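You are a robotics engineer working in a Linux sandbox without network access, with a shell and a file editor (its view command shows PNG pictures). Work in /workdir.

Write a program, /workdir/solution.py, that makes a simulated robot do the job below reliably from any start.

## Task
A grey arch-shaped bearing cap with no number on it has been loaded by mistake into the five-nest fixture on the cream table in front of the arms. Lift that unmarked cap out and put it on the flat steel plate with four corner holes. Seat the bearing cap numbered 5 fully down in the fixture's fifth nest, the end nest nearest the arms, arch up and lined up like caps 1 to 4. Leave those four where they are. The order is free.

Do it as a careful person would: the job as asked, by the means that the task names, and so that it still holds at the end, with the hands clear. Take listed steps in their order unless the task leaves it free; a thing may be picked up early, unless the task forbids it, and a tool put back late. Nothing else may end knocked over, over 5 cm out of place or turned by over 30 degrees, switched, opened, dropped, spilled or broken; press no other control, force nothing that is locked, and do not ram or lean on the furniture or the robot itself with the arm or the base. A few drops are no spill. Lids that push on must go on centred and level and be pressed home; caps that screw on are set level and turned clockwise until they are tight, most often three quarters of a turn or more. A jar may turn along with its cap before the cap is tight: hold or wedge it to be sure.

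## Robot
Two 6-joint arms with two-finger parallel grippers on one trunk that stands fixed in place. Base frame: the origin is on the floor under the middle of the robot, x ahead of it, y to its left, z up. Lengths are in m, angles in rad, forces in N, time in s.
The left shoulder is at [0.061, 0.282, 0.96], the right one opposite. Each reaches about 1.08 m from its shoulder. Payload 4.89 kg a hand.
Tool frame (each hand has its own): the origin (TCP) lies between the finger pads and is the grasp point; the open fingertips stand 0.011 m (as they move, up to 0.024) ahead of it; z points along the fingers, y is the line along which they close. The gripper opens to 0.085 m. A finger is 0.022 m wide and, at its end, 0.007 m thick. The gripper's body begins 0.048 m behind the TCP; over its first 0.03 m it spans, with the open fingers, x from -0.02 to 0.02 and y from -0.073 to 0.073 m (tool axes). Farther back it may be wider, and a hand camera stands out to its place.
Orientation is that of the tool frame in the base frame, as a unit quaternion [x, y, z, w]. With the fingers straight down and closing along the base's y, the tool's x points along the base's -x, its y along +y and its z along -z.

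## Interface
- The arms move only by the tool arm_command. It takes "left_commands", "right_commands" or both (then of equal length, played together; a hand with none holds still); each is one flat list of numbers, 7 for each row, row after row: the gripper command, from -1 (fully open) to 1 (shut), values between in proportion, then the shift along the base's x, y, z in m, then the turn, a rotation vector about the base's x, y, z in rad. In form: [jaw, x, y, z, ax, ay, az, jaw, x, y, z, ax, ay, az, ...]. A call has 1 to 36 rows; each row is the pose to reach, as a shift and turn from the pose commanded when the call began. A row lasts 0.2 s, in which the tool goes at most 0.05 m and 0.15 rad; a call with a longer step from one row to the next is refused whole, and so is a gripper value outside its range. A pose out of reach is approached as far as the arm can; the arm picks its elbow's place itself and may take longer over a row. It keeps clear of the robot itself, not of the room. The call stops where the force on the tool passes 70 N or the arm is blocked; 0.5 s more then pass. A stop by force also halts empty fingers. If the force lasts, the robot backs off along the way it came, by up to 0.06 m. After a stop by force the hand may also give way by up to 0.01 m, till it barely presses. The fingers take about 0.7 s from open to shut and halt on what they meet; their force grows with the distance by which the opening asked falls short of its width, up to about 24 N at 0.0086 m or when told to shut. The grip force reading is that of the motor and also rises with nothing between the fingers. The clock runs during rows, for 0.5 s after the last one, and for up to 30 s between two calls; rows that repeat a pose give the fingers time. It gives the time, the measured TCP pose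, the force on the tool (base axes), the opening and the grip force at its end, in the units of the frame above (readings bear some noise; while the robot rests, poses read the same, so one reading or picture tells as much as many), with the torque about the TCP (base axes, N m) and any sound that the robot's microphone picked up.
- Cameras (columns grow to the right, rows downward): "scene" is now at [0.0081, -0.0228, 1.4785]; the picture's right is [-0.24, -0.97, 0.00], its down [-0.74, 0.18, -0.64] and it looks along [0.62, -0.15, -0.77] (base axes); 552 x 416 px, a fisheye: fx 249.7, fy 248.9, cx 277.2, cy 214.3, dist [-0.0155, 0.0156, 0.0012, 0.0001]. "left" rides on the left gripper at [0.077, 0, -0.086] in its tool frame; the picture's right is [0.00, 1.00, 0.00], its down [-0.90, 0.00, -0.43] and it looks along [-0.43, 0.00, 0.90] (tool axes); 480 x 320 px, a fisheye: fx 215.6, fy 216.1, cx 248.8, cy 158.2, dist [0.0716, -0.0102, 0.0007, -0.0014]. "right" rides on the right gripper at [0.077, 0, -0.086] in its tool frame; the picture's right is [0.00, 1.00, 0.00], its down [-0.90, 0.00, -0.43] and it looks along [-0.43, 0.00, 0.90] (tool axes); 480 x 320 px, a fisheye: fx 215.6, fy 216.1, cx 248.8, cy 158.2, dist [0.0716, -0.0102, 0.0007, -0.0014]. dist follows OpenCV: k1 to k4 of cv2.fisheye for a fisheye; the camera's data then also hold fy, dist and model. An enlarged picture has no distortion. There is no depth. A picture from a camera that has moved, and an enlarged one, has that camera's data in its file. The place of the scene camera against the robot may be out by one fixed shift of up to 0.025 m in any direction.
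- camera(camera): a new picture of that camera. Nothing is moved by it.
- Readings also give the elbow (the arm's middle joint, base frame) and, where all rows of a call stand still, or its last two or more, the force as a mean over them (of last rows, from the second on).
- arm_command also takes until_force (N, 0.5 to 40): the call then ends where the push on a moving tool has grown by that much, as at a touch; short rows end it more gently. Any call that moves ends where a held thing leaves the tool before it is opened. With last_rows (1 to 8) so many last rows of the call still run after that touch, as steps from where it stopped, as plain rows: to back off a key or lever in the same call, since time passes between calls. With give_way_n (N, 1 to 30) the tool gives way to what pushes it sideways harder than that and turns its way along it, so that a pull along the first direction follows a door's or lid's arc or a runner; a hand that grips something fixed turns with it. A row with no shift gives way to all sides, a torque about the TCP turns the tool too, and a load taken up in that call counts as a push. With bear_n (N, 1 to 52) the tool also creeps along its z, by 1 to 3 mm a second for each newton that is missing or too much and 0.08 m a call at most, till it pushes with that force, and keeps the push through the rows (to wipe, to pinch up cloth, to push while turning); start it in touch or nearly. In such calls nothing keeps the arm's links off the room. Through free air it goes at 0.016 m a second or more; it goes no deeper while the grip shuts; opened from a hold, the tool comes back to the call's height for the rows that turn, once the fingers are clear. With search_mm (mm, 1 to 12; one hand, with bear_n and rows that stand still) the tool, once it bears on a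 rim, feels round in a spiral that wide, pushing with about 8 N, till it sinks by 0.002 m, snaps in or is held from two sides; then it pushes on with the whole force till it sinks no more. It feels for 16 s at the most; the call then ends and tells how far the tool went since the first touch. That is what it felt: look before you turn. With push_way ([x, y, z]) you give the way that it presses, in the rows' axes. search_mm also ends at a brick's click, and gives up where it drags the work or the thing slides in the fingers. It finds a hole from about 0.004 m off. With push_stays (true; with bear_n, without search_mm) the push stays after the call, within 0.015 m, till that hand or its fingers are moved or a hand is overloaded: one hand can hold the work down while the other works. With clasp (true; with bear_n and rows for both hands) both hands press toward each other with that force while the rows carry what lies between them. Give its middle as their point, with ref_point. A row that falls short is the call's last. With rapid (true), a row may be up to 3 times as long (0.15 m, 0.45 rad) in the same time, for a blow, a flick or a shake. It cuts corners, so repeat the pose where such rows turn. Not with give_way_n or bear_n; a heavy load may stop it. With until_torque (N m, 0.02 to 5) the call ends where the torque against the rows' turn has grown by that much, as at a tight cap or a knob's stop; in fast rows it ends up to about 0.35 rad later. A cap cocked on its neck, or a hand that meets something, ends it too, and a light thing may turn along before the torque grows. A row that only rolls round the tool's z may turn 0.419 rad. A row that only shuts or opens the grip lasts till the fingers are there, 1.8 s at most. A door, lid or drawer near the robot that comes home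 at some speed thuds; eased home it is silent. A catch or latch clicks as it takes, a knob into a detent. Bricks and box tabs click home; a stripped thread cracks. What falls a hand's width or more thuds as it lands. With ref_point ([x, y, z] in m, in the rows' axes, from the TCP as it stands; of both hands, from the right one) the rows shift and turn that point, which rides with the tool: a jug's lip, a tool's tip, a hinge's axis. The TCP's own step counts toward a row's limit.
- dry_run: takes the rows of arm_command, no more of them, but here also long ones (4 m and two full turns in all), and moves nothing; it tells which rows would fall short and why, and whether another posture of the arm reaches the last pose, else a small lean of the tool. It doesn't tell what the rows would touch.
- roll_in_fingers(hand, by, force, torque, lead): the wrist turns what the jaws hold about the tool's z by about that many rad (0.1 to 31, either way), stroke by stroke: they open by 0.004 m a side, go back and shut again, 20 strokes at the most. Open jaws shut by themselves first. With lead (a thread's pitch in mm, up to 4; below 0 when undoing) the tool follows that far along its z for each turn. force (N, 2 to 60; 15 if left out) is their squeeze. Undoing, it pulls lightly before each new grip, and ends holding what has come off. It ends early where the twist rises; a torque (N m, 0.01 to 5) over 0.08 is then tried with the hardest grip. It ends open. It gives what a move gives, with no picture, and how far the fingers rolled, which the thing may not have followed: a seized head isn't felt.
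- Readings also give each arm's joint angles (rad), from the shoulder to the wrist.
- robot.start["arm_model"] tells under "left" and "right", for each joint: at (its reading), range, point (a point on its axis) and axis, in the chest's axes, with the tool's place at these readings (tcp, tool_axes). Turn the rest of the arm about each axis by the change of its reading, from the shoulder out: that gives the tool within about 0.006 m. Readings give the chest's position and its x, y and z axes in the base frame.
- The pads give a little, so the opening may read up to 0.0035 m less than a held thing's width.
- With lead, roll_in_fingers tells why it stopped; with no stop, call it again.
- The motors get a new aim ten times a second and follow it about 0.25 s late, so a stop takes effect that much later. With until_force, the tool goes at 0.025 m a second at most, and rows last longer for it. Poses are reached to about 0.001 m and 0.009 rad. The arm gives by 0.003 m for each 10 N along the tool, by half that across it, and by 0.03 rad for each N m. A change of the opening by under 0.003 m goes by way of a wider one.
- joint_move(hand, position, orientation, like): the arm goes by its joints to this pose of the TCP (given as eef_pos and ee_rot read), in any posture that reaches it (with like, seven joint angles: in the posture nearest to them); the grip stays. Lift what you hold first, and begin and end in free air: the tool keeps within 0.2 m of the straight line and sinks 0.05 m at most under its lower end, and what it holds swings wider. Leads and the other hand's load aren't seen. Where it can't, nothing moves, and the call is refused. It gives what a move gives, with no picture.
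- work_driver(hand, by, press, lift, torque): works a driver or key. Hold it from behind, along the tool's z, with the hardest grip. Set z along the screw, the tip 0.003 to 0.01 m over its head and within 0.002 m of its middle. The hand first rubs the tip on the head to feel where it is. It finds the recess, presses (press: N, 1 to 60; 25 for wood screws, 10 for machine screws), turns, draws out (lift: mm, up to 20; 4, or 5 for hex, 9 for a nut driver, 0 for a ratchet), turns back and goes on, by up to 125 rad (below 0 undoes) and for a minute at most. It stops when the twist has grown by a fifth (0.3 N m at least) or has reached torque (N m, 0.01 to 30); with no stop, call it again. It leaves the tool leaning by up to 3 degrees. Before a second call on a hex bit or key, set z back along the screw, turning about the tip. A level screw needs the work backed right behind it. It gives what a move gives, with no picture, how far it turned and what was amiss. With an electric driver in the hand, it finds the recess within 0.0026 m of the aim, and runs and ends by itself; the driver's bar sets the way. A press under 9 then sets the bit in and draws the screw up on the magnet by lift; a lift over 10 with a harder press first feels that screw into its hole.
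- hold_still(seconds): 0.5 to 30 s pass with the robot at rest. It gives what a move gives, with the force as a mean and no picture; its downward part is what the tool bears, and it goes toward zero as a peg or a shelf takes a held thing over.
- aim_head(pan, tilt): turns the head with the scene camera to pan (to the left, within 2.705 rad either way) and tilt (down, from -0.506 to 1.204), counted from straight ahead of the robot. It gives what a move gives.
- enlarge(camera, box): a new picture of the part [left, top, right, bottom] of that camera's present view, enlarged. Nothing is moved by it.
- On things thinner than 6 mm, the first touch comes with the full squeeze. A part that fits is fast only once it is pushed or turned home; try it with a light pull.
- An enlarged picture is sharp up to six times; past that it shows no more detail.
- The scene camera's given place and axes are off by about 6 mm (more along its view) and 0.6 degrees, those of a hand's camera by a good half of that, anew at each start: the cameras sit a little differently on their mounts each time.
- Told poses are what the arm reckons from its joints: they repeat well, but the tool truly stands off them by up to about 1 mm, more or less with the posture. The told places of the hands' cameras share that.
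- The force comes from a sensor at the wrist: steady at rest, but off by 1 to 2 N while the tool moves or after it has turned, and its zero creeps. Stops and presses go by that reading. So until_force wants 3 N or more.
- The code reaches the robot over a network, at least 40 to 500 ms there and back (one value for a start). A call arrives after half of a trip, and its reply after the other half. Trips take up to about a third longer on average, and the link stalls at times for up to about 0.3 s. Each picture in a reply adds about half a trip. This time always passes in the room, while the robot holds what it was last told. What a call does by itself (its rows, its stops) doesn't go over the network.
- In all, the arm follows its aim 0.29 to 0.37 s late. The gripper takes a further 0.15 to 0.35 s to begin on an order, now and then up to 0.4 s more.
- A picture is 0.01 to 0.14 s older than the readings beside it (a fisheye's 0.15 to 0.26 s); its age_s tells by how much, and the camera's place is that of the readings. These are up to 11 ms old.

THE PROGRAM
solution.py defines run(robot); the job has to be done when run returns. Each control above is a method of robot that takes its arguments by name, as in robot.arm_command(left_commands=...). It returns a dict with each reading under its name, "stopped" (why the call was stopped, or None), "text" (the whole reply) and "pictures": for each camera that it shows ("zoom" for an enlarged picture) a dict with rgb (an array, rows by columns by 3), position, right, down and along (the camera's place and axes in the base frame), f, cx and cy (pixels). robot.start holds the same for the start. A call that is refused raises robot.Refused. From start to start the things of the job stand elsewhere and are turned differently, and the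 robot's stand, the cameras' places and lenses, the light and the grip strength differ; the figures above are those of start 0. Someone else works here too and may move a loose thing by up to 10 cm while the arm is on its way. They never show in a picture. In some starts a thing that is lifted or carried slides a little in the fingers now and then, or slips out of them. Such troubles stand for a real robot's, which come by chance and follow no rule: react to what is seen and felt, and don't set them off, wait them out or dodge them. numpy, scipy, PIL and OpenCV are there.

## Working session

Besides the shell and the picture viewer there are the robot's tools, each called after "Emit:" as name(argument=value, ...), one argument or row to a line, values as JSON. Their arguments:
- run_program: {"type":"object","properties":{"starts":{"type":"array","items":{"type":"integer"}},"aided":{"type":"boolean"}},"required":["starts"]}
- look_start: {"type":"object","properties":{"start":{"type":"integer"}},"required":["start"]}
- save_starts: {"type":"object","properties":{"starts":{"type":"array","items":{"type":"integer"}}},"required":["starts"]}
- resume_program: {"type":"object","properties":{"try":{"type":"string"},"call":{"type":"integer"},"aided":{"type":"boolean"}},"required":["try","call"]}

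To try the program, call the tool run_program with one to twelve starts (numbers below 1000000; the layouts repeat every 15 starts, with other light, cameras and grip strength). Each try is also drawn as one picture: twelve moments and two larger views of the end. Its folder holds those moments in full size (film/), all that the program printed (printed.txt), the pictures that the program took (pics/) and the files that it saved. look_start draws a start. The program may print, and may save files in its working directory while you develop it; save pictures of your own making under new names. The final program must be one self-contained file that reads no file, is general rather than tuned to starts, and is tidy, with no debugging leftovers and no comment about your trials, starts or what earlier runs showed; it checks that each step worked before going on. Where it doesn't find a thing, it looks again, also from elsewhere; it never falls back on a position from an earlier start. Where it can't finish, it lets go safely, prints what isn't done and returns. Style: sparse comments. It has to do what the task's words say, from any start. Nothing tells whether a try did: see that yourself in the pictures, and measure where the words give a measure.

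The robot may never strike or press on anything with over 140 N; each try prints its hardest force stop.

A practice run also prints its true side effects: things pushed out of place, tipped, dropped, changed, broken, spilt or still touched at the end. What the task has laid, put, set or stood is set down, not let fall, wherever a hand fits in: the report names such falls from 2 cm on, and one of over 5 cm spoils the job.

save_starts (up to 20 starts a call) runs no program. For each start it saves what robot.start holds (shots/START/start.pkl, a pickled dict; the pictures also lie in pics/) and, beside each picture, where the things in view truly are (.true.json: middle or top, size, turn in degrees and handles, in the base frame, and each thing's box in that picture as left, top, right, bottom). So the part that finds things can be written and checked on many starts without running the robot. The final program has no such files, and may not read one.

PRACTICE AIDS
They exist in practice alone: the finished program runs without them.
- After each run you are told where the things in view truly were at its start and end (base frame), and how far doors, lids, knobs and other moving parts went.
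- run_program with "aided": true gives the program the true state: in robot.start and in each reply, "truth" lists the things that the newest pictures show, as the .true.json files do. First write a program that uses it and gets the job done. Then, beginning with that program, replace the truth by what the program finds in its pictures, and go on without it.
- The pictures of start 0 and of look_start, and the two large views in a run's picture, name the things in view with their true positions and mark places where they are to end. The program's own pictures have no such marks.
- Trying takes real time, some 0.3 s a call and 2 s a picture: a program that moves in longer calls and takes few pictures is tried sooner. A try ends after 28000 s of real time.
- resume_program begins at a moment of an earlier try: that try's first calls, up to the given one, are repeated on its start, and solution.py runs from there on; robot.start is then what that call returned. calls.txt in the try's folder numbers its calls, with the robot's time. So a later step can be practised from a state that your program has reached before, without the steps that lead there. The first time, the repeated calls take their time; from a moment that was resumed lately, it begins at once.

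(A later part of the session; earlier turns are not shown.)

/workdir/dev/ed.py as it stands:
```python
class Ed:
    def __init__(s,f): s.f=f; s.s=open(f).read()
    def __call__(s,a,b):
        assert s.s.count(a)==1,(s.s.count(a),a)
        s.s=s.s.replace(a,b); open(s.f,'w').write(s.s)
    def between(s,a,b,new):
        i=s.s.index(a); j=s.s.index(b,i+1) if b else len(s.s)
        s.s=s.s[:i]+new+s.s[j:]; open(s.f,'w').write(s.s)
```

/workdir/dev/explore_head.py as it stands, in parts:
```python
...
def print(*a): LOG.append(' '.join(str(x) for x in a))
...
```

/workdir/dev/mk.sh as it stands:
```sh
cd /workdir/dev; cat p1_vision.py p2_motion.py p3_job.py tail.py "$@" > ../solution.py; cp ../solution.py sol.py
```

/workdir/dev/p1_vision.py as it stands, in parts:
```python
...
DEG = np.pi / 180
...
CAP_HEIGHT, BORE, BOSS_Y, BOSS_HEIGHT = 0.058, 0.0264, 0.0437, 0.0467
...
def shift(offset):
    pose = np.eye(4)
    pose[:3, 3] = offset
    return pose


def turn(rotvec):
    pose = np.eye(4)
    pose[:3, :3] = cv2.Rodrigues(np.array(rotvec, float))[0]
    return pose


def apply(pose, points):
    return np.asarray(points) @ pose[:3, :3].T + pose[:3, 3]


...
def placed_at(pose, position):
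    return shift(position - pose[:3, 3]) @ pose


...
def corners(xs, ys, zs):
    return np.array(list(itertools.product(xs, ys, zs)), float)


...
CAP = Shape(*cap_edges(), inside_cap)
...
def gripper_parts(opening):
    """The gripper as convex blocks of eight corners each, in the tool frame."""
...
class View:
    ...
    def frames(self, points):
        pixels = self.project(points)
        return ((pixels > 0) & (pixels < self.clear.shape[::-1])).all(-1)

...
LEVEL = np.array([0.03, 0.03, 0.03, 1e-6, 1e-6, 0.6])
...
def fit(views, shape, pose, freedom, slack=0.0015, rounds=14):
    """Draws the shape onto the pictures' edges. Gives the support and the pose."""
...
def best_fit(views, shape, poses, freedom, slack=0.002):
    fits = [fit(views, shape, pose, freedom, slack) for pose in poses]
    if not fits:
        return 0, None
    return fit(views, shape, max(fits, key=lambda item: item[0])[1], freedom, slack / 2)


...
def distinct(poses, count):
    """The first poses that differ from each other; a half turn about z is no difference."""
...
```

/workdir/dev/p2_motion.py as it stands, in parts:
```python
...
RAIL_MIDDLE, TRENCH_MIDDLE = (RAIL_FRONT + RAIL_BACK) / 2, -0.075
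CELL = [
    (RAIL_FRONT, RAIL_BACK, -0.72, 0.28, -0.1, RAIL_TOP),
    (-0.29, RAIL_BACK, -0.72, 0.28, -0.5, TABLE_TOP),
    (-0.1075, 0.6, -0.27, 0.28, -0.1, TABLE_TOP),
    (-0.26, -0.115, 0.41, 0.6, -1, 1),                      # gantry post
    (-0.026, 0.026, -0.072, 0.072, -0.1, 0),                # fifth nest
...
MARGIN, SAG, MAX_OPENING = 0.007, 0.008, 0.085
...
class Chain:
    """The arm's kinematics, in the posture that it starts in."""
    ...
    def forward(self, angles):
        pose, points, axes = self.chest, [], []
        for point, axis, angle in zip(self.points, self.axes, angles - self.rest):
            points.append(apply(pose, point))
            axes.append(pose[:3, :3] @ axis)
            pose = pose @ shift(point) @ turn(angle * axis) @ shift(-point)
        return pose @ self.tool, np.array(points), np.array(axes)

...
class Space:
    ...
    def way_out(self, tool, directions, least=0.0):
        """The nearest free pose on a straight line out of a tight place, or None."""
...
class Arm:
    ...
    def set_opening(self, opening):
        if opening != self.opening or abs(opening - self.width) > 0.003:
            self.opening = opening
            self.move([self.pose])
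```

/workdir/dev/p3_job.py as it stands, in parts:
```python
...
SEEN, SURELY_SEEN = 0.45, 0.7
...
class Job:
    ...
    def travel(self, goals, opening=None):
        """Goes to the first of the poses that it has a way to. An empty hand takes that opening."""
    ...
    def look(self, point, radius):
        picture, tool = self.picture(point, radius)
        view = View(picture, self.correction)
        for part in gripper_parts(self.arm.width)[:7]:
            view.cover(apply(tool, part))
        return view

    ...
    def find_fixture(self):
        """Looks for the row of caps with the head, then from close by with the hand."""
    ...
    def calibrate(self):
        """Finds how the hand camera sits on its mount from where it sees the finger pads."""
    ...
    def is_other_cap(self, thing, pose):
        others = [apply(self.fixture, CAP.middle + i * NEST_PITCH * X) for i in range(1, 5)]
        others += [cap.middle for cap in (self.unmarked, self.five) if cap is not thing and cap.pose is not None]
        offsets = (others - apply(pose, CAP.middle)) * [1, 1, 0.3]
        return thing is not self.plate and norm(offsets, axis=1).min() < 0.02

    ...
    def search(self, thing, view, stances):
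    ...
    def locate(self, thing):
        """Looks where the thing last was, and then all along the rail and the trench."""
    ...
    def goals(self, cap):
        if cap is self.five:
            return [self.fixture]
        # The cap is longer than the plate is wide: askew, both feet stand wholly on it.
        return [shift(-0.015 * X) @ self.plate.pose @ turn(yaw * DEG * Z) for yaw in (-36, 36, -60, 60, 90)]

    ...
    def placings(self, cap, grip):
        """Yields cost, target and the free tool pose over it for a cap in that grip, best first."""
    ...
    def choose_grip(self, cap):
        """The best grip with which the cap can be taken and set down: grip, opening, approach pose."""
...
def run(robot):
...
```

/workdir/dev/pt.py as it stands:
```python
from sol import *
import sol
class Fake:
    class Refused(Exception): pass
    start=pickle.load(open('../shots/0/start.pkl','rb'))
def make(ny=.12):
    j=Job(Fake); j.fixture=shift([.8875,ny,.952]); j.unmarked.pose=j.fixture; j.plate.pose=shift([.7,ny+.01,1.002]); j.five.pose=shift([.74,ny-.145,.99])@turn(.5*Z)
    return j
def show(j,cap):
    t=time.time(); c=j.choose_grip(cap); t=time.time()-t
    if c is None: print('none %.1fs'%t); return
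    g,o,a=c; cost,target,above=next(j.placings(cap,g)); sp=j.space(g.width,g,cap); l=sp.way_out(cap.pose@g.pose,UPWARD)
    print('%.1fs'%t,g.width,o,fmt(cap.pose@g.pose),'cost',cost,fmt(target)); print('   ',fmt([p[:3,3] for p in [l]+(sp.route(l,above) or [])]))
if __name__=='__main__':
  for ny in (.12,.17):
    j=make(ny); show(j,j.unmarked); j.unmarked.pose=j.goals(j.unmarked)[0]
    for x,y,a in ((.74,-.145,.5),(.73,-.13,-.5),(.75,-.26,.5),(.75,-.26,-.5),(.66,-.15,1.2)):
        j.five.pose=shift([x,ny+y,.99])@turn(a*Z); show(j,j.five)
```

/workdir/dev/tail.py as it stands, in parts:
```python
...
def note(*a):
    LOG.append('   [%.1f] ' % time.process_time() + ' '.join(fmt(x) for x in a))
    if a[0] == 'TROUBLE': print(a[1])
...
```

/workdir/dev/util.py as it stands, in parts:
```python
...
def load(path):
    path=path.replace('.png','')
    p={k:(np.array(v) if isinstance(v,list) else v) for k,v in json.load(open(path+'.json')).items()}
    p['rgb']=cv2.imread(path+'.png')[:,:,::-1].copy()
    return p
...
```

Emit:
run_program(
  starts=[12,13],
)

```text
start 12: the program ran to its end; ended at 171 s after 87 calls; force stops 0; side effects: none; picture: runs/008_start12/film.png
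truly, at the start (base frame, m): unmarked bearing cap middle [0.887, 0.17, 0.981], turned 180.0 degrees; steel end plate middle [0.7, 0.18, 0.996], turned 180.0 degrees; bearing cap middle [0.75, 0.01, 1.019], turned 180.0 degrees; fifth gantry nest top [0.888, 0.17, 0.952], turned 180.0 degrees
truly, at the end (base frame, m): unmarked bearing cap middle [0.685, 0.178, 1.031], turned 144.0 degrees; steel end plate middle [0.7, 0.18, 0.996], turned 180.0 degrees; bearing cap middle [0.75, 0.01, 1.019], turned 180.0 degrees; fifth gantry nest top [0.888, 0.17, 0.952], turned 180.0 degrees
truly, parts that move: fifth air clamp turns from 0 (shut) to 95 (open) degrees: 95 at the start, 95 to 95 on the way, 95 at the end; fourth air clamp turns from 0 (shut) to 95 (open) degrees: 95 at the start, 95 to 95 on the way, 95 at the end; third air clamp turns from 0 (shut) to 95 (open) degrees: 95 at the start, 95 to 95 on the way, 95 at the end; second air clamp turns from 0 (shut) to 95 (open) degrees: 95 at the start, 95 to 95 on the way, 95 at the end
the fingers have no room round the unmarked cap
the fingers have no room round the unmarked cap
the fingers have no room round the unmarked cap
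the fingers have no room round the unmarked cap
the fingers have no room round the unmarked cap
the fingers have no room round the unmarked cap
the fingers have no room round the unmarked cap
the fingers have no room round the unmarked cap
the fingers have no room round the unmarked cap
the fingers have no room round the unmarked cap
the fingers have no room round the unmarked cap
the fingers have no room round the unmarked cap
the fingers have no room round the unmarked cap
the fingers have no room round the unmarked cap
the fingers have no room round cap 5
the fingers have no room round cap 5
the fingers have no room round cap 5
the fingers have no room round cap 5
the fingers have no room round cap 5
the fingers have no room round cap 5
the fingers have no room round cap 5
the fingers have no room round cap 5
the fingers have no room round cap 5
the fingers have no room round cap 5
the fingers have no room round cap 5
the fingers have no room round cap 5
the fingers have no room round cap 5
the fingers have no room round cap 5
Not done: cap 5 is not in the fifth nest (the fingers have no room round cap 5).

start 13: the program ran to its end; ended at 125 s after 67 calls; force stops 0; side effects: none; picture: runs/008_start13/film.png
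truly, at the start (base frame, m): unmarked bearing cap middle [0.887, 0.12, 0.981], turned 180.0 degrees; steel end plate middle [0.7, 0.13, 0.996], turned 180.0 degrees; bearing cap middle [0.75, -0.04, 1.019], turned 180.0 degrees; fifth gantry nest top [0.888, 0.12, 0.952], turned 180.0 degrees
truly, at the end (base frame, m): unmarked bearing cap middle [0.686, 0.129, 1.031], turned 144.0 degrees; steel end plate middle [0.7, 0.13, 0.996], turned 180.0 degrees; bearing cap middle [0.887, 0.119, 0.981], turned 180.0 degrees; fifth gantry nest top [0.888, 0.12, 0.952], turned 180.0 degrees
truly, parts that move: fifth air clamp turns from 0 (shut) to 95 (open) degrees: 95 at the start, 95 to 95 on the way, 95 at the end; fourth air clamp turns from 0 (shut) to 95 (open) degrees: 95 at the start, 95 to 95 on the way, 95 at the end; third air clamp turns from 0 (shut) to 95 (open) degrees: 95 at the start, 95 to 95 on the way, 95 at the end; second air clamp turns from 0 (shut) to 95 (open) degrees: 95 at the start, 95 to 95 on the way, 95 at the end
```

```bash
cd /workdir/runs; head -22 008_start12/out.txt | cut -c1-170; echo; cat 008_start13/out.txt | cut -c1-170 | tail -n +8 | grep -v enlarge
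```

```text
1 arm_command 
2 t6.5 rows 15  at [0.4204, 0.2998, 1.2203] F [-1.6, -0.8, 1.5] w 0.0853 
3 aim_head 
4 camera 
5 enlarge [204, 128, 354, 278]
   [10.6] head 0.387 <[879.5 171.8 976.8] [-0.  -0.   0.6]>
6 t22.3 rows 14  at [0.7636, 0.1711, 1.2264] F [-1.8, -0.9, 1.2] w 0.0605 
7 enlarge [139, 98, 359, 318]
   [10.9] pads 0.755 <[ 3.4 -4.2 -3.4] [-0.  -0.1  0.2]>
8 enlarge [77, 73, 285, 281]
   [12.7] hand 0.653 <[886.9 169.3 958. ] [ 0.  -0.  -0.7]>
9 t26.7 rows 4  at [0.7584, 0.1437, 1.1582] F [-1.5, -1.0, 1.4] w 0.0853 
10 enlarge [140, 49, 356, 265]
   [13.7] search the plate 45 0.740 <[ 700.5  180.2 1004. ] [ 0.  -0.  -0.2]>
   [13.8] confirm the plate (0.741) <[ 700.5  180.2 1004.1] [ 0.  -0.  -0.2]>
11 t29.3 rows 2  at [0.7584, 0.1428, 1.1572] F [-1.6, -1.0, 1.3] w 0.0853 
12 enlarge [140, 50, 356, 266]
   [14.7] search cap 5 45 0.734 <[941.5 124.5 951.1] [  4.8  -6.7 -91.6]>
   [14.9] confirm cap 5 (0.734) <[941.5 124.5 951.1] [  4.8  -6.7 -91.6]>
13 t33.0 rows 7  at [0.8868, 0.2019, 1.0864] F [-1.5, -1.2, 1.5] w 0.0853 
14 enlarge [140, 49, 356, 265]
   [15.1] confirm the unmarked cap (0.839) <[889.  169.5 951.5] [-0.2 -2.3 -0.3]>

   [11.1] pads 0.765 <[2.  2.7 0.3] [-0.   0.1 -0.1]>
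   [12.9] hand 0.636 <[886.3 118.3 956.7] [ 0.   0.  -0.4]>
9 t25.5 rows 3  at [0.7581, 0.0912, 1.1564] F [2.1, -0.2, -0.6] w 0.0853 
   [13.9] search the plate 45 0.778 <[ 699.8  128.6 1004.1] [ 0.  -0.  -0.2]>
   [13.9] confirm the plate (0.778) <[ 699.8  128.6 1004.1] [ 0.  -0.  -0.2]>
11 t27.9 rows 2  at [0.758, 0.0912, 1.1564] F [1.3, 0.1, -0.7] w 0.0853 
   [14.8] search cap 5 45 0.664 <[743.6 -35.2 990.5] [ 6.6  2.  -5.8]>
13 t30.5 rows 4  at [0.744, 0.0167, 1.1139] F [1.3, 0.2, -1.3] w 0.0853 
   [15.2] confirm cap 5 (0.727 0.461) <[744.  -39.8 992.7] [ 1.6  1.8 -5.2]>
15 t33.5 rows 8  at [0.8857, 0.1502, 1.0852] F [1.6, 0.2, -0.9] w 0.0853 
   [15.5] confirm the unmarked cap (0.782) <[885.6 117.1 951.7] [-1.   0.5 -0.2]>
   [15.5] seat 0.773 <[886.1 117.8 951.8] [ 0.   0.  -0.2]>
17 t35.0 rows 2  at [0.8856, 0.1498, 1.0803] F [1.2, 0.1, -0.9] w 0.0853 
   [15.7] confirm the unmarked cap (0.750) <[886.3 117.  951.7] [-1.5  0.1 -0.2]>
   [15.7] home? the unmarked cap <[186.6 -11.  -52.3] [-1.5  0.1 -0. ]>
   [15.8] grip -0.421 (0.024 <[ 0.   2.2 50.1] [ 113.1 -113.1   25.6]> 0.052)
19 t36.9 rows 3  at [0.8863, 0.1211, 1.0515] F [1.5, 0.3, -1.0] w 0.0524 
   [16.1] confirm the unmarked cap (0.693 0.716) <[886.  118.  952.7] [-0.5  0.4 -0.1]>
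   [16.3] grip -0.428 (0.024 <[ 0.   2.2 50.1] [ 113.1 -113.1   25.6]> 0.052)
21 t38.6 rows 2  at [0.8862, 0.1214, 1.0527] F [1.4, 0.4, -1.2] w 0.0524 
22 t41.8 rows 12 8 at [0.8871, 0.121, 1.0029] F [0.0, 0.0, 0.3] w 0.0524 
23 t43.5 rows 2  at [0.8868, 0.1209, 1.0032] F [-1.6, 0.0, 0.8] w 0.0241 
24 t46.1 rows 9 20 at [0.8872, 0.1203, 1.0381] F [0.1, -0.5, -6.9] w 0.0241 
25 t50.2 rows 17  at [0.6858, 0.1303, 1.0692] F [-1.0, -0.4, -6.2] w 0.0241 
   [16.9] in hand 0.820 <[-0.3  0.4 -1. ] [0.4 0.1 0.1]>
   [16.9] confirm the plate (0.620) <[ 699.3  128.2 1004.5] [ 0.  -0.  -0.1]>
27 t52.2 rows 2  at [0.6857, 0.13, 1.0708] F [-0.7, -0.2, -6.9] w 0.0241 
28 t54.1 rows 6 9 at [0.6863, 0.1301, 1.0536] F [-0.1, 0.2, -4.6] w 0.0241 stopped in row 6 (left hand): the force on the tool changed by as much as w
   [17.0] touch True <[ 0.2  0.5 -2. ] [0.  0.  0.3]>
29 t55.9 rows 2  at [0.6863, 0.13, 1.0537] F [-0.1, -0.4, 0.9] w 0.0503 
30 t59.0 rows 12 12 at [0.6867, 0.1303, 1.1058] F [-0.2, 0.4, -0.8] w 0.0503 
31 t61.1 rows 7  at [0.6841, 0.1601, 1.131] F [1.1, -0.4, -1.2] w 0.0853 
   [17.2] confirm the unmarked cap (0.876) <[ 685.5  127.5 1000.5] [  0.3  -0.6 -36. ]>
   [17.3] confirm the plate (0.647) <[ 699.8  128.2 1004.4] [ 0.  -0.  -0.3]>
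   [17.3] home? the unmarked cap <[-14.3  -0.8  -3.9] [  0.3  -0.6 -35.7]>
33 t63.8 rows 7  at [0.7437, -0.0082, 1.1201] F [0.7, 0.9, -1.2] w 0.0853 
   [17.5] confirm cap 5 (0.861) <[748.8 -42.2 988.7] [-0.2  0.2 -0.2]>
   [17.5] home? cap 5 <[-136.3 -160.9   36.9] [-0.2  0.2  0.2]>
   [17.7] grip -0.556 (0.024 <[ 0.   2.2 50.1] [ 113.1 -113.1   25.6]> 0.052)
35 t65.9 rows 3  at [0.7501, -0.0398, 1.089] F [1.0, 0.2, -0.4] w 0.0524 
   [18.0] confirm cap 5 (0.735 0.596) <[748.8 -40.9 990. ] [ 1.2 -0.   0. ]>
   [18.2] grip -0.549 (0.024 <[ 0.   2.2 50.1] [ 113.1 -113.1   25.6]> 0.052)
37 t67.7 rows 2  at [0.7488, -0.0414, 1.0907] F [1.2, 0.5, -0.8] w 0.0524 
38 t70.9 rows 12 8 at [0.749, -0.0394, 1.0397] F [-0.3, -0.1, 0.6] w 0.0524 
39 t72.8 rows 2  at [0.749, -0.0394, 1.0399] F [0.8, -0.2, 0.0] w 0.0241 
40 t74.8 rows 6 20 at [0.7487, -0.0392, 1.059] F [0.3, -0.4, -6.9] w 0.0241 
41 t78.5 rows 15  at [0.8862, 0.1195, 1.0418] F [0.7, -0.2, -6.1] w 0.0241 
   [18.8] in hand 0.740 <[-0.1 -3.5 -9.2] [-5.4 -0.   0. ]>
43 t80.8 rows 4 20 at [0.8857, 0.1199, 1.0522] F [0.0, 0.2, -6.7] w 0.0241 
44 t84.7 rows 15  at [0.6977, -0.0106, 1.07] F [0.2, 0.2, -6.6] w 0.0241 
45 t86.4 rows 7 9 at [0.6979, -0.0117, 1.0587] F [-0.4, 0.4, -6.4] w 0.0241 stopped in row 5 (left hand): the force on the tool changed by as much as w
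   [19.1] touch True <[ 0.1 -0.4  9.3] [ 0.4 -0.1 -0. ]>
   [19.6] in hand 0.799 <[-0.2 -0.3 -7. ] [-1.9 -0.1 -0.1]>
47 t88.8 rows 2  at [0.6979, -0.0112, 1.059] F [-0.4, 0.1, 0.2] w 0.0503 
48 t92.0 rows 12 12 at [0.6978, -0.0102, 1.1112] F [0.2, 0.2, -0.5] w 0.0503 
49 t93.3 rows 3  at [0.6969, 0.0214, 1.1206] F [-0.2, 0.0, -0.4] w 0.0853 
   [19.8] confirm cap 5 (0.882) <[699.5 -12.1 988.6] [-0.6 -1.7 -0.4]>
   [19.8] home? cap 5 <[-185.7 -131.1   36.8] [-0.6 -1.7 -0. ]>
   [20.0] grip -0.542 (0.024 <[ 0.   2.2 50.1] [ 113.1 -113.1   25.6]> 0.052)
51 t95.2 rows 3  at [0.6965, -0.009, 1.0884] F [-0.2, 0.2, -0.4] w 0.0524 
   [20.4] confirm cap 5 (0.877 0.701) <[699.8 -10.8 989.3] [ 1.  -2.2 -0.4]>
   [20.6] grip -0.538 (0.024 <[ 0.   2.2 50.1] [ 113.1 -113.1   25.6]> 0.052)
53 t97.1 rows 2  at [0.6963, -0.0102, 1.0896] F [0.5, 0.1, -0.5] w 0.0524 
54 t100.3 rows 12 8 at [0.6974, -0.0096, 1.0391] F [-0.3, -0.1, 0.2] w 0.0524 
55 t102.0 rows 2  at [0.6972, -0.0095, 1.0393] F [-1.2, 1.2, 2.2] w 0.0241 
56 t104.0 rows 6 20 at [0.6985, -0.0098, 1.0589] F [-0.3, -0.1, -6.9] w 0.0241 
57 t107.8 rows 14  at [0.8859, 0.1202, 1.0419] F [-0.1, 0.0, -6.4] w 0.0241 
   [21.3] in hand 0.797 <[-0.2 -1.5 -0.8] [-3.1 -0.1 -0.1]>
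59 t109.7 rows 2  at [0.8863, 0.1188, 1.0433] F [-0.5, 0.0, -6.5] w 0.0241 
60 t112.6 rows 11 9 at [0.8858, 0.1187, 1.0041] F [0.3, -0.3, -4.6] w 0.0241 stopped in row 11 (left hand): the force on the tool changed by as much as 
   [21.3] touch True <[-0.4 -0.6  1.2] [-0.6 -0.2 -0.2]>
61 t114.3 rows 2  at [0.8858, 0.1187, 1.0042] F [0.9, -0.3, 0.3] w 0.0503 
62 t117.4 rows 12 12 at [0.8859, 0.1199, 1.0561] F [-0.2, -0.2, -0.4] w 0.0503 
63 t118.8 rows 3  at [0.8851, 0.1481, 1.0811] F [0.0, -0.5, -0.3] w 0.0853 
   [21.6] confirm cap 5 (0.771) <[885.7 116.5 951.5] [-0.9  0.3 -0.5]>
   [21.6] home? cap 5 <[-0.3 -1.3 -0.3] [-0.9  0.3 -0.1]>
65 t121.6 rows 8  at [0.6843, 0.1598, 1.1297] F [-0.4, 0.2, -0.1] w 0.0853 
   [21.8] confirm the unmarked cap (0.878) <[ 686.9  126.7 1000.2] [ -0.8  -2.2 -36.1]>
   [21.9] confirm the plate (0.641) <[ 700.   128.6 1004.2] [ 0.  -0.  -0.3]>
   [21.9] home? the unmarked cap <[-13.1  -2.   -4.1] [ -0.8  -2.2 -35.8]>
67 t125.2 rows 12  at [0.4197, 0.2998, 1.219] F [-0.2, -0.2, -0.4] w 0.0853 
```

```bash
cd /workdir/dev; python3 - <<'EOF'
from ed import Ed
e=Ed('p1_vision.py')
e.between('def best_fit','def scan','''def best_fit(views, shape, poses, freedom, slack=0.002):
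    """The best of the fits from these poses, jolted until it gets no better."""
    jolts = np.diag([0.004, 0.004, 0.007, 0.12, 0.12, 0.08])[freedom >= 0.03]
    best = 0, None
    for _ in range(5):
        fits = [fit(views, shape, pose, freedom, slack) for pose in poses]
        last, best = best, max([best, *fits], key=lambda item: item[0])
        if best[0] < last[0] + 0.01:
            break
        poses = [best[1] @ shift(shape.middle + jolt[:3]) @ turn(jolt[3:]) @ shift(-shape.middle)
                 for jolt in (np.zeros(6), *jolts, *-jolts)]
    return best


''')
e=Ed('p2_motion.py')
e('''Grip = namedtuple("Grip", "pose width way_out cost")

''','''
class Grip(namedtuple("Grip", "pose width out cost")):
    """A tool pose in the cap's frame, and the side from which the hand comes."""

    @property
    def retreat(self):
        """The shift that takes the fingers clear of the cap."""
        fingers = apply(self.pose, np.vstack(gripper_parts(self.width)[:4:3]))
        return self.out * ((CAP.points @ self.out).max() - (fingers @ self.out).min() + 0.012)

''')
e('''    """Tool poses in the cap's frame: across the web, over the arch's crown, across one leg."""''','''    """Grips across the web, over the arch's crown and across one leg."""''')
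e.between('class Space:','        self.hand = hand_points','''class Boxes:
    def __init__(self, boxes):
        spans = np.array([box for _, box in boxes]).reshape(-1, 3, 2)
        self.frames = inv([pose @ shift(middle) for (pose, _), middle in zip(boxes, spans.mean(2))])
        self.halves = np.diff(spans) / 2

    def gaps(self, points):
        local = self.frames[:, :3, :3] @ points.T + self.frames[:, :3, 3:]
        return (abs(local) - self.halves).max(1).min(0)


class Space:
    """Where the arm can go among boxes, with that opening and with a cap in that grip."""

    def __init__(self, chain, boxes, opening, grip=None):
        self.chain, self.boxes, self.loaded = chain, boxes, grip is not None
''')
e('''        points = np.vstack([links, apply(tool, self.hand), apply(tool, self.load) - sag * Z])
        local = self.frames[:, :3, :3] @ points.T + self.frames[:, :3, 3:]
        gaps = (abs(local) - self.halves).max(1).min(0)
''','''        gaps = self.boxes.gaps(np.vstack([links, apply(tool, self.hand), apply(tool, self.load) - sag * Z]))
''')
e('''            for distance in np.arange(0, 0.15, 0.005):''','''            for distance in np.arange(least % 0.005, 0.15, 0.005):''')
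e('if distance >= least and','if distance > least - 0.001 and')
e('''    def passable(self, path):''','''    def way_off(self, pose, grip):
        """The free pose from which the open hand goes straight to that grip on a cap, or None."""
        return self.way_out(pose @ grip.pose, [pose[:3, :3] @ grip.out], norm(grip.retreat))

    def passable(self, path):''')
e=Ed('p3_job.py')
e.between('    def space(self','    def check_hold','''    def boxes(self, *ignored):
        things = [thing for thing in (self.unmarked, self.five, self.plate)
                  if thing.pose is not None and thing not in (*ignored, self.held)]
        return Boxes([(self.fixture, box) for box in CELL] + [(thing.pose, thing.box) for thing in things])

    def space(self, opening, grip=None, ignored=None):
        return Space(self.chain, self.boxes(ignored), opening, grip)

''')
e.between('    def is_other_cap','    def search','''    def possible(self, thing, poses):
        """Leaves out the poses in which a cap would be inside something else."""
        boxes = self.boxes(thing, self.plate)
        core = np.vstack([corners([0], (-BOSS_Y, BOSS_Y), (0.012, 0.035)), 0.045 * Z])
        return (pose for pose in poses if thing is self.plate or boxes.gaps(apply(pose, core)).min() > 0)

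    def confirm(self, thing, views, pose=None):
        """Tells whether all views show the thing about there, and if so takes its pose from them."""
        support, pose = best_fit(views, thing.shape, [thing.pose if pose is None else pose], thing.freedom)
        note('confirm', thing.name, support and [view.support(thing.shape, pose) for view in views], pose)
        if support < SEEN or min(view.support(thing.shape, pose) for view in views) < SEEN:
            return False
        if pose[2, 2] > np.cos(5 * DEG):
            level = fit(views, thing.shape, pose @ turn(np.cross(Z, pose[2, :3])), LEVEL)
            pose = level[1] if level[0] > support - 0.04 else pose
        for pose in self.possible(thing, [pose]):
            thing.pose, thing.views = pose, views
            return True
        return False

''')
e('''        poses = distinct((pose for pose in poses if not self.is_other_cap(thing, pose)), 25)
        support, pose = best_fit([view], thing.shape, poses, thing.freedom)
''','''        poses = [fit([view], thing.shape, pose, thing.freedom, 0.002)[1]
                 for pose in distinct(self.possible(thing, poses), 25)]
        support, pose = best_fit([view], thing.shape, self.possible(thing, poses), thing.freedom)
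''')
e('''        """Looks for the row of caps with the head, then from close by with the hand."""''','''        """Looks for the row of caps with the head, then with the hand. Gives the hand's view."""''')
e('''            front = apply(self.fixture, TRENCH_MIDDLE * X)
            self.travel([placed_at(self.home, front + [-back, 0, 0.25]) for back in (0.04, 0.08, 0.15)], 0.06)
            self.calibrate()
            view = self.look(self.fixture[:3, 3], 0.2)
''','''            front = apply(self.fixture, [TRENCH_MIDDLE, -0.03, 0])
            self.travel([placed_at(self.home, front + [x, 0.02, 0.23]) for x in (-0.04, -0.08, -0.15)], 0.06)
            self.calibrate()
            self.arm.set_opening(MAX_OPENING)
            view = self.look(front, 0.21)
''')
e('''                self.fixture = pose
                return
''','''                self.fixture = pose
                return view
''')
e('hand.way_out(tool, [target[:3, :3] @ grip.way_out], 0.05)','hand.way_off(target, grip)')
e('hand.way_out(tool, [cap.pose[:3, :3] @ grip.way_out], 0.05)','hand.way_off(cap.pose, grip)')
e('way_out, width = cap.pose[:3, :3] @ self.grip.way_out,','retreat, width = cap.pose[:3, :3] @ self.grip.retreat,')
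e('shift(0.052 * way_out)','shift(retreat)')
e.between('        self.find_fixture()\n','def run(robot)','''        view = self.find_fixture()
        self.unmarked.pose = self.fixture
        self.locate(self.unmarked)
        if norm((self.unmarked.pose - self.fixture)[:3, 3]) < 0.015:
            self.fixture = placed_at(self.fixture, self.unmarked.pose[:3, 3])
        for thing in (self.plate, self.five):
            if not self.search(thing, view, thing.stances[0]):
                self.locate(thing)


''')
EOF
sh mk.sh; cat > c.py <<'EOF'
from pt import *
j=make(.118); j.unmarked.pose=j.goals(j.unmarked)[0]; g=j.choose_grip(j.five)[0]; j.held=j.five
for dz in (0,.009,.018):
  print([round(next(j.placings(j.five,g._replace(pose=shift([0,0,.045+dz])@turn(a*DEG*X)@shift([0,0,-.045])@g.pose)),[99])[0],1) for a in range(-24,25,3)])
import json
for s in (12,13):
  st=json.load(open(f'../runs/008_start{s}/start.json')); c=Chain(st,'left')
  E=[c.forward(np.array(l['left_joint angles']))[0][:3,3]-l['left_eef_pos'] for l in json.load(open(f'../runs/008_start{s}/log.json')) if 'left_eef_pos' in l and l['left_eef_pos'][0]>.6]
  print(np.mean(E,0),np.std(E,0),st['chest position'],st['chest axes'])
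EOF
python3 c.py
```

```text
[np.float64(0.1), np.float64(0.1), np.float64(0.1), np.float64(0.1), np.float64(0.0), np.float64(0.0), np.float64(0.0), np.float64(0.0), np.float64(0.0), np.float64(0.0), np.float64(0.0), np.float64(10.2), np.float64(10.2), np.float64(10.2), np.float64(10.2), np.float64(10.2), np.float64(10.2)]
[np.float64(0.1), np.float64(0.1), np.float64(0.1), np.float64(0.1), np.float64(0.0), np.float64(0.0), np.float64(0.0), np.float64(0.0), np.float64(0.0), np.float64(0.0), np.float64(0.0), np.float64(10.2), np.float64(10.2), np.float64(10.2), np.float64(10.2), np.float64(10.2), np.float64(10.2)]
[np.float64(0.1), np.float64(0.1), np.float64(0.1), np.float64(0.1), np.float64(0.0), np.float64(0.0), np.float64(0.0), np.float64(0.0), np.float64(0.0), np.float64(0.0), np.float64(10.2), np.float64(10.2), np.float64(10.2), np.float64(10.2), np.float64(10.2), np.float64(10.2), np.float64(10.2)]
[-0.0001 -0.0003 -0.0003] [0.0002 0.0004 0.0006] [-0.0002, -0.0, 0.9599] [[1.0, -0.0004, 0.0], [0.0004, 1.0, 0.0], [0.0, 0.0, 1.0]]
[-0.0002 -0.0003  0.0002] [0.0004 0.0005 0.0006] [-0.0001, 0.0, 0.9602] [[1.0, -0.0004, 0.0], [0.0004, 1.0, 0.0], [0.0, 0.0, 1.0]]
```

```bash
cd /workdir/dev; python3 - <<'EOF'
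from ed import Ed
e=Ed('p2_motion.py')
e('low + 0.2, high - 0.2, high[6] - 0.1','low + 0.13, high - 0.13, high[6] - 0.1')
e('lean * 12.75 * DEG','lean * 14 * DEG')
e('np.arange(-6, 7)','range(-5, 6)')
e=Ed('tail.py')
e("    if a[0] == 'TROUBLE': print(a[1])\n","    if a[0] == 'TROUBLE': TROUBLES.append(a[1])\n")
e("LOG = []\n","LOG = []; TROUBLES = []\n")
e("    finally:\n","    finally:\n        if TROUBLES: print('; '.join('%s x%d' % (k, len(list(g))) for k, g in itertools.groupby(TROUBLES)))\n")
EOF
sh mk.sh
```

```text
(no output)
```

Emit:
run_program(
  starts=[12,14,4,5,7],
)

```text
start 12: the program ran to its end; ended at 188 s after 77 calls; force stops 0; side effects: none; picture: runs/009_start12/film.png
truly, at the start (base frame, m): unmarked bearing cap middle [0.887, 0.17, 0.981], turned 180.0 degrees; steel end plate middle [0.7, 0.18, 0.996], turned 180.0 degrees; bearing cap middle [0.75, 0.01, 1.019], turned 180.0 degrees; fifth gantry nest top [0.888, 0.17, 0.952], turned 180.0 degrees
truly, at the end (base frame, m): unmarked bearing cap middle [0.685, 0.179, 1.031], turned -36.0 degrees; steel end plate middle [0.7, 0.18, 0.996], turned 180.0 degrees; bearing cap middle [0.887, 0.169, 0.981], turned 179.0 degrees; fifth gantry nest top [0.888, 0.17, 0.952], turned 180.0 degrees
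truly, parts that move: fifth air clamp turns from 0 (shut) to 95 (open) degrees: 95 at the start, 95 to 95 on the way, 95 at the end; fourth air clamp turns from 0 (shut) to 95 (open) degrees: 95 at the start, 95 to 95 on the way, 95 at the end; third air clamp turns from 0 (shut) to 95 (open) degrees: 95 at the start, 95 to 95 on the way, 95 at the end; second air clamp turns from 0 (shut) to 95 (open) degrees: 95 at the start, 95 to 95 on the way, 95 at the end
the unmarked cap slipped out of the fingers x1

start 14: the program ran to its end; ended at 97 s after 46 calls; force stops 0; side effects: none; picture: runs/009_start14/film.png
truly, at the start (base frame, m): unmarked bearing cap middle [0.887, 0.12, 0.981], turned 180.0 degrees; steel end plate middle [0.7, 0.13, 0.996], turned 180.0 degrees; bearing cap middle [0.75, -0.04, 1.019], turned 180.0 degrees; fifth gantry nest top [0.888, 0.12, 0.952], turned 180.0 degrees
truly, at the end (base frame, m): unmarked bearing cap middle [0.685, 0.129, 1.031], turned 144.0 degrees; steel end plate middle [0.7, 0.13, 0.996], turned 180.0 degrees; bearing cap middle [0.888, 0.12, 0.981], turned 180.0 degrees; fifth gantry nest top [0.888, 0.12, 0.952], turned 180.0 degrees
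truly, parts that move: fifth air clamp turns from 0 (shut) to 95 (open) degrees: 95 at the start, 95 to 95 on the way, 95 at the end; fourth air clamp turns from 0 (shut) to 95 (open) degrees: 95 at the start, 95 to 95 on the way, 95 at the end; third air clamp turns from 0 (shut) to 95 (open) degrees: 95 at the start, 95 to 95 on the way, 95 at the end; second air clamp turns from 0 (shut) to 95 (open) degrees: 95 at the start, 95 to 95 on the way, 95 at the end

start 4: the program ran to its end; ended at 98 s after 47 calls; force stops 0; side effects: none; picture: runs/009_start4/film.png
truly, at the start (base frame, m): unmarked bearing cap middle [0.887, 0.17, 0.981], turned -180.0 degrees; steel end plate middle [0.7, 0.18, 0.996], turned -180.0 degrees; bearing cap middle [0.738, 0.04, 1.019], turned 161.0 degrees; fifth gantry nest top [0.888, 0.17, 0.952], turned -180.0 degrees
truly, at the end (base frame, m): unmarked bearing cap middle [0.684, 0.179, 1.031], turned 144.0 degrees; steel end plate middle [0.7, 0.18, 0.996], turned 180.0 degrees; bearing cap middle [0.887, 0.169, 0.981], turned 180.0 degrees; fifth gantry nest top [0.888, 0.17, 0.952], turned -180.0 degrees
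truly, parts that move: fifth air clamp turns from 0 (shut) to 95 (open) degrees: 95 at the start, 95 to 95 on the way, 95 at the end; fourth air clamp turns from 0 (shut) to 95 (open) degrees: 95 at the start, 95 to 95 on the way, 95 at the end; third air clamp turns from 0 (shut) to 95 (open) degrees: 95 at the start, 95 to 95 on the way, 95 at the end; second air clamp turns from 0 (shut) to 95 (open) degrees: 95 at the start, 95 to 95 on the way, 95 at the end

start 5: the program ran to its end; ended at 113 s after 47 calls; force stops 0; side effects: none; picture: runs/009_start5/film.png
truly, at the start (base frame, m): unmarked bearing cap middle [0.887, 0.12, 0.981], turned 180.0 degrees; steel end plate middle [0.7, 0.13, 0.996], turned 180.0 degrees; bearing cap middle [0.731, -0.036, 1.019], turned 163.0 degrees; fifth gantry nest top [0.888, 0.12, 0.952], turned 180.0 degrees
truly, at the end (base frame, m): unmarked bearing cap middle [0.684, 0.13, 1.031], turned 144.0 degrees; steel end plate middle [0.7, 0.13, 0.996], turned 180.0 degrees; bearing cap middle [0.887, 0.119, 0.981], turned -180.0 degrees; fifth gantry nest top [0.888, 0.12, 0.952], turned 180.0 degrees
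truly, parts that move: fifth air clamp turns from 0 (shut) to 95 (open) degrees: 95 at the start, 95 to 95 on the way, 95 at the end; fourth air clamp turns from 0 (shut) to 95 (open) degrees: 95 at the start, 95 to 95 on the way, 95 at the end; third air clamp turns from 0 (shut) to 95 (open) degrees: 95 at the start, 95 to 95 on the way, 95 at the end; second air clamp turns from 0 (shut) to 95 (open) degrees: 95 at the start, 95 to 95 on the way, 95 at the end

start 7: the program ran to its end; ended at 91 s after 46 calls; force stops 0; side effects: none; picture: runs/009_start7/film.png
truly, at the start (base frame, m): unmarked bearing cap middle [0.887, 0.12, 0.981], turned 180.0 degrees; steel end plate middle [0.7, 0.13, 0.996], turned 180.0 degrees; bearing cap middle [0.75, -0.04, 1.019], turned 180.0 degrees; fifth gantry nest top [0.888, 0.12, 0.952], turned 180.0 degrees
truly, at the end (base frame, m): unmarked bearing cap middle [0.685, 0.129, 1.031], turned 144.0 degrees; steel end plate middle [0.7, 0.13, 0.996], turned 180.0 degrees; bearing cap middle [0.888, 0.119, 0.981], turned 180.0 degrees; fifth gantry nest top [0.888, 0.12, 0.952], turned 180.0 degrees
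truly, parts that move: fifth air clamp turns from 0 (shut) to 95 (open) degrees: 95 at the start, 95 to 95 on the way, 95 at the end; fourth air clamp turns from 0 (shut) to 95 (open) degrees: 95 at the start, 95 to 95 on the way, 95 at the end; third air clamp turns from 0 (shut) to 95 (open) degrees: 95 at the start, 95 to 95 on the way, 95 at the end; second air clamp turns from 0 (shut) to 95 (open) degrees: 95 at the start, 95 to 95 on the way, 95 at the end
```

```bash
cd /workdir/runs; cat 009_start12/out.txt | cut -c1-150 | tail -n +30 | grep -v enlarge | head -62
```

```text
17 t43.3 rows 11 8 at [0.8869, 0.1731, 1.0019] F [0.1, 0.0, 0.4] w 0.0525 
18 t45.2 rows 2  at [0.8869, 0.1731, 1.002] F [0.1, -0.5, 0.5] w 0.0240 
19 t47.9 rows 9 20 at [0.887, 0.1726, 1.035] F [0.0, 0.0, -6.5] w 0.0240 
20 t49.3 rows 17  at [0.849, 0.1735, 1.051] F [0.7, 0.3, -0.3] w 0.0000 stopped in row 4 (left hand): the held thing left the tool; the commanded p
   [19.1] TROUBLE the unmarked cap slipped out of the fingers
21 t51.0 rows 4  at [0.8498, 0.2024, 1.1293] F [0.3, -0.1, -0.5] w 0.0848 
   [19.5] confirm the unmarked cap (0.153) <[852.7 166.2 991.9] [-8.4 -0.8  5.9]>
23 t53.0 rows 2  at [0.8485, 0.203, 1.1516] F [-0.1, -0.1, -0.5] w 0.0848 
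   [20.6] search the unmarked cap 45 0.243 <[886.3 200.6 967.6] [1.8 3.2 0.1]>
   [30.8] search the unmarked cap 1872 0.783 <[899. 168. 986.] [  0.1 -92.    0. ]>
25 t66.3 rows 4  at [0.87, 0.2245, 1.0803] F [-0.4, 0.0, -0.4] w 0.0848 
   [31.3] confirm the unmarked cap (0.779 0.697) <[898.9 168.2 984.8] [ -0.4 -91.8   0.6]>
   [31.3] home? the unmarked cap <[198.  -11.4 -19. ] [ -0.3 -91.8   0.7]>
   [39.1] grip 13.865 (0.034 <[14.9  3.7 41. ] [ 75.3 -58.9 -58.9]> 0.062)
27 t76.6 rows 4 20 at [0.8706, 0.2203, 1.0891] F [0.6, -0.3, -0.2] w 0.0848 
28 t78.5 rows 5  at [0.8557, 0.1724, 1.0333] F [1.0, -0.3, 0.4] w 0.0620 
   [40.0] confirm the unmarked cap (0.767 0.686 0.455) <[898.7 168.2 983.8] [  0.2 -90.9  -0.2]>
   [46.4] grip 13.872 (0.034 <[14.9  3.7 41. ] [ 75.3 -58.9 -58.9]> 0.062)
30 t87.2 rows 2  at [0.857, 0.1714, 1.0326] F [0.9, -0.6, 0.5] w 0.0620 
31 t89.9 rows 9 8 at [0.8575, 0.1721, 0.9983] F [-0.2, 0.6, 0.4] w 0.0620 
32 t92.0 rows 2  at [0.8573, 0.172, 0.9984] F [-0.8, -0.6, 0.4] w 0.0328 
33 t94.3 rows 6 20 at [0.8577, 0.1722, 1.0183] F [0.0, 0.4, -6.4] w 0.0328 
34 t100.3 rows 24  at [0.6437, 0.113, 1.0809] F [1.3, 0.4, -6.8] w 0.0328 
35 t104.8 rows 18  at [0.6438, 0.0379, 1.0501] F [3.7, 0.8, -7.6] w 0.0325 
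   [47.7] in hand 0.523 <[ 1.7 -0.1 -0.7] [ 0.4 -0.   1.7]>
37 t107.3 rows 2  at [0.6458, 0.0374, 1.0511] F [4.0, 1.3, -7.9] w 0.0325 
38 t109.4 rows 7 9 at [0.6457, 0.0379, 1.0321] F [0.0, -0.4, -4.6] w 0.0325 stopped in row 7 (left hand): the force on the tool changed by as much as 
   [47.9] touch True <[-0.5 -0.3  0.9] [-0.5  0.4 -0.2]>
39 t111.1 rows 2  at [0.6456, 0.038, 1.0325] F [-0.2, 0.1, 0.1] w 0.0447 
40 t113.8 rows 9 12 at [0.6092, 0.0383, 1.0321] F [0.7, 0.0, 0.2] w 0.0452 
41 t119.5 rows 24  at [0.6093, 0.0632, 1.1195] F [-3.0, -1.1, 0.8] w 0.0853 
42 t123.2 rows 14  at [0.6586, 0.0743, 1.1183] F [-4.0, -1.1, 1.2] w 0.0853 
   [48.4] confirm the unmarked cap (0.790) <[671.2  42.1 989.8] [-15.6  -1.9 177.5]>
   [48.4] home? the unmarked cap <[ -29.3 -138.2  -14. ] [-15.6  -1.9 177.7]>
   [48.5] grip -0.344 (0.024 <[ 0.  -2.4 50. ] [-111.6 -111.6  -27.8]> 0.052)
44 t125.5 rows 3  at [0.654, 0.0425, 1.0852] F [-4.2, -0.8, 1.8] w 0.0520 
   [49.0] confirm the unmarked cap (0.777 0.717) <[665.7  42.1 989.4] [ -6.1  -1.2 178.5]>
   [49.1] grip -0.409 (0.024 <[ 0.  -2.4 50. ] [-111.6 -111.6  -27.8]> 0.052)
46 t127.9 rows 3  at [0.6627, 0.044, 1.0863] F [-4.1, -1.1, 1.4] w 0.0520 
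47 t131.0 rows 11 8 at [0.6627, 0.0441, 1.04] F [0.0, 0.2, 0.3] w 0.0520 
48 t132.9 rows 2  at [0.6626, 0.044, 1.04] F [-0.6, 0.1, 1.3] w 0.0240 
49 t134.8 rows 5 20 at [0.6625, 0.0439, 1.055] F [0.2, -0.4, -6.6] w 0.0240 
50 t137.9 rows 11  at [0.6871, 0.1825, 1.0686] F [0.4, 0.5, -7.0] w 0.0240 
   [49.8] in hand 0.817 <[ 0.1 -0.4 -0. ] [-0.2 -0.  -0.1]>
   [49.9] confirm the plate (0.669) <[ 700.4  179.4 1004.6] [ 0.  -0.  -0.1]>
52 t140.3 rows 2  at [0.687, 0.1808, 1.0699] F [0.9, 0.7, -7.1] w 0.0240 
53 t142.4 rows 6 9 at [0.6865, 0.1809, 1.0519] F [-0.4, 0.2, -5.7] w 0.0240 stopped in row 6 (left hand): the force on the tool changed by as much as 
   [49.9] touch True <[ 0.1  0.4 -2.8] [ 0.1 -0.   0. ]>
54 t144.3 rows 2  at [0.6865, 0.1807, 1.0519] F [-0.4, -0.3, 0.1] w 0.0495 
55 t147.4 rows 11 12 at [0.6865, 0.1808, 1.098] F [0.3, 0.1, -0.4] w 0.0495 
56 t149.7 rows 7  at [0.685, 0.2119, 1.1309] F [-0.1, -0.4, 0.3] w 0.0853 
   [50.2] confirm the unmarked cap (0.874) <[ 686.6  178.  1000.8] [ -2.4   0.2 143.8]>
   [50.3] confirm the plate (0.695) <[ 700.4  179.8 1004.7] [ 0.  -0.  -0.3]>
   [50.3] home? the unmarked cap <[-15.2  -1.2  -3.9] [ -0.    0.  144.1]>
58 t153.0 rows 8  at [0.7504, 0.04, 1.1166] F [-0.8, -0.6, 0.9] w 0.0853 
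   [50.6] confirm cap 5 (0.869) <[748.6   9.7 989. ] [-0.4  1.1 -0.3]>
   [50.6] home? cap 5 <[-136.5 -160.8   37.3] [-0.   0.   0.2]>
   [50.8] grip -0.529 (0.024 <[ 0.   2.4 50. ] [ 111.6 -111.6   27.8]> 0.052)
60 t155.2 rows 3  at [0.7493, 0.0129, 1.0848] F [-0.5, 0.0, 0.7] w 0.0525 
   [51.3] confirm cap 5 (0.867 0.804) <[748.6  10.4 989.5] [ 0.3  1.  -0.2]>
   [51.4] grip -0.529 (0.024 <[ 0.   2.4 50. ] [ 111.6 -111.6   27.8]> 0.052)
62 t157.4 rows 2  at [0.7494, 0.0129, 1.0858] F [-0.7, 0.1, 0.8] w 0.0525 
```

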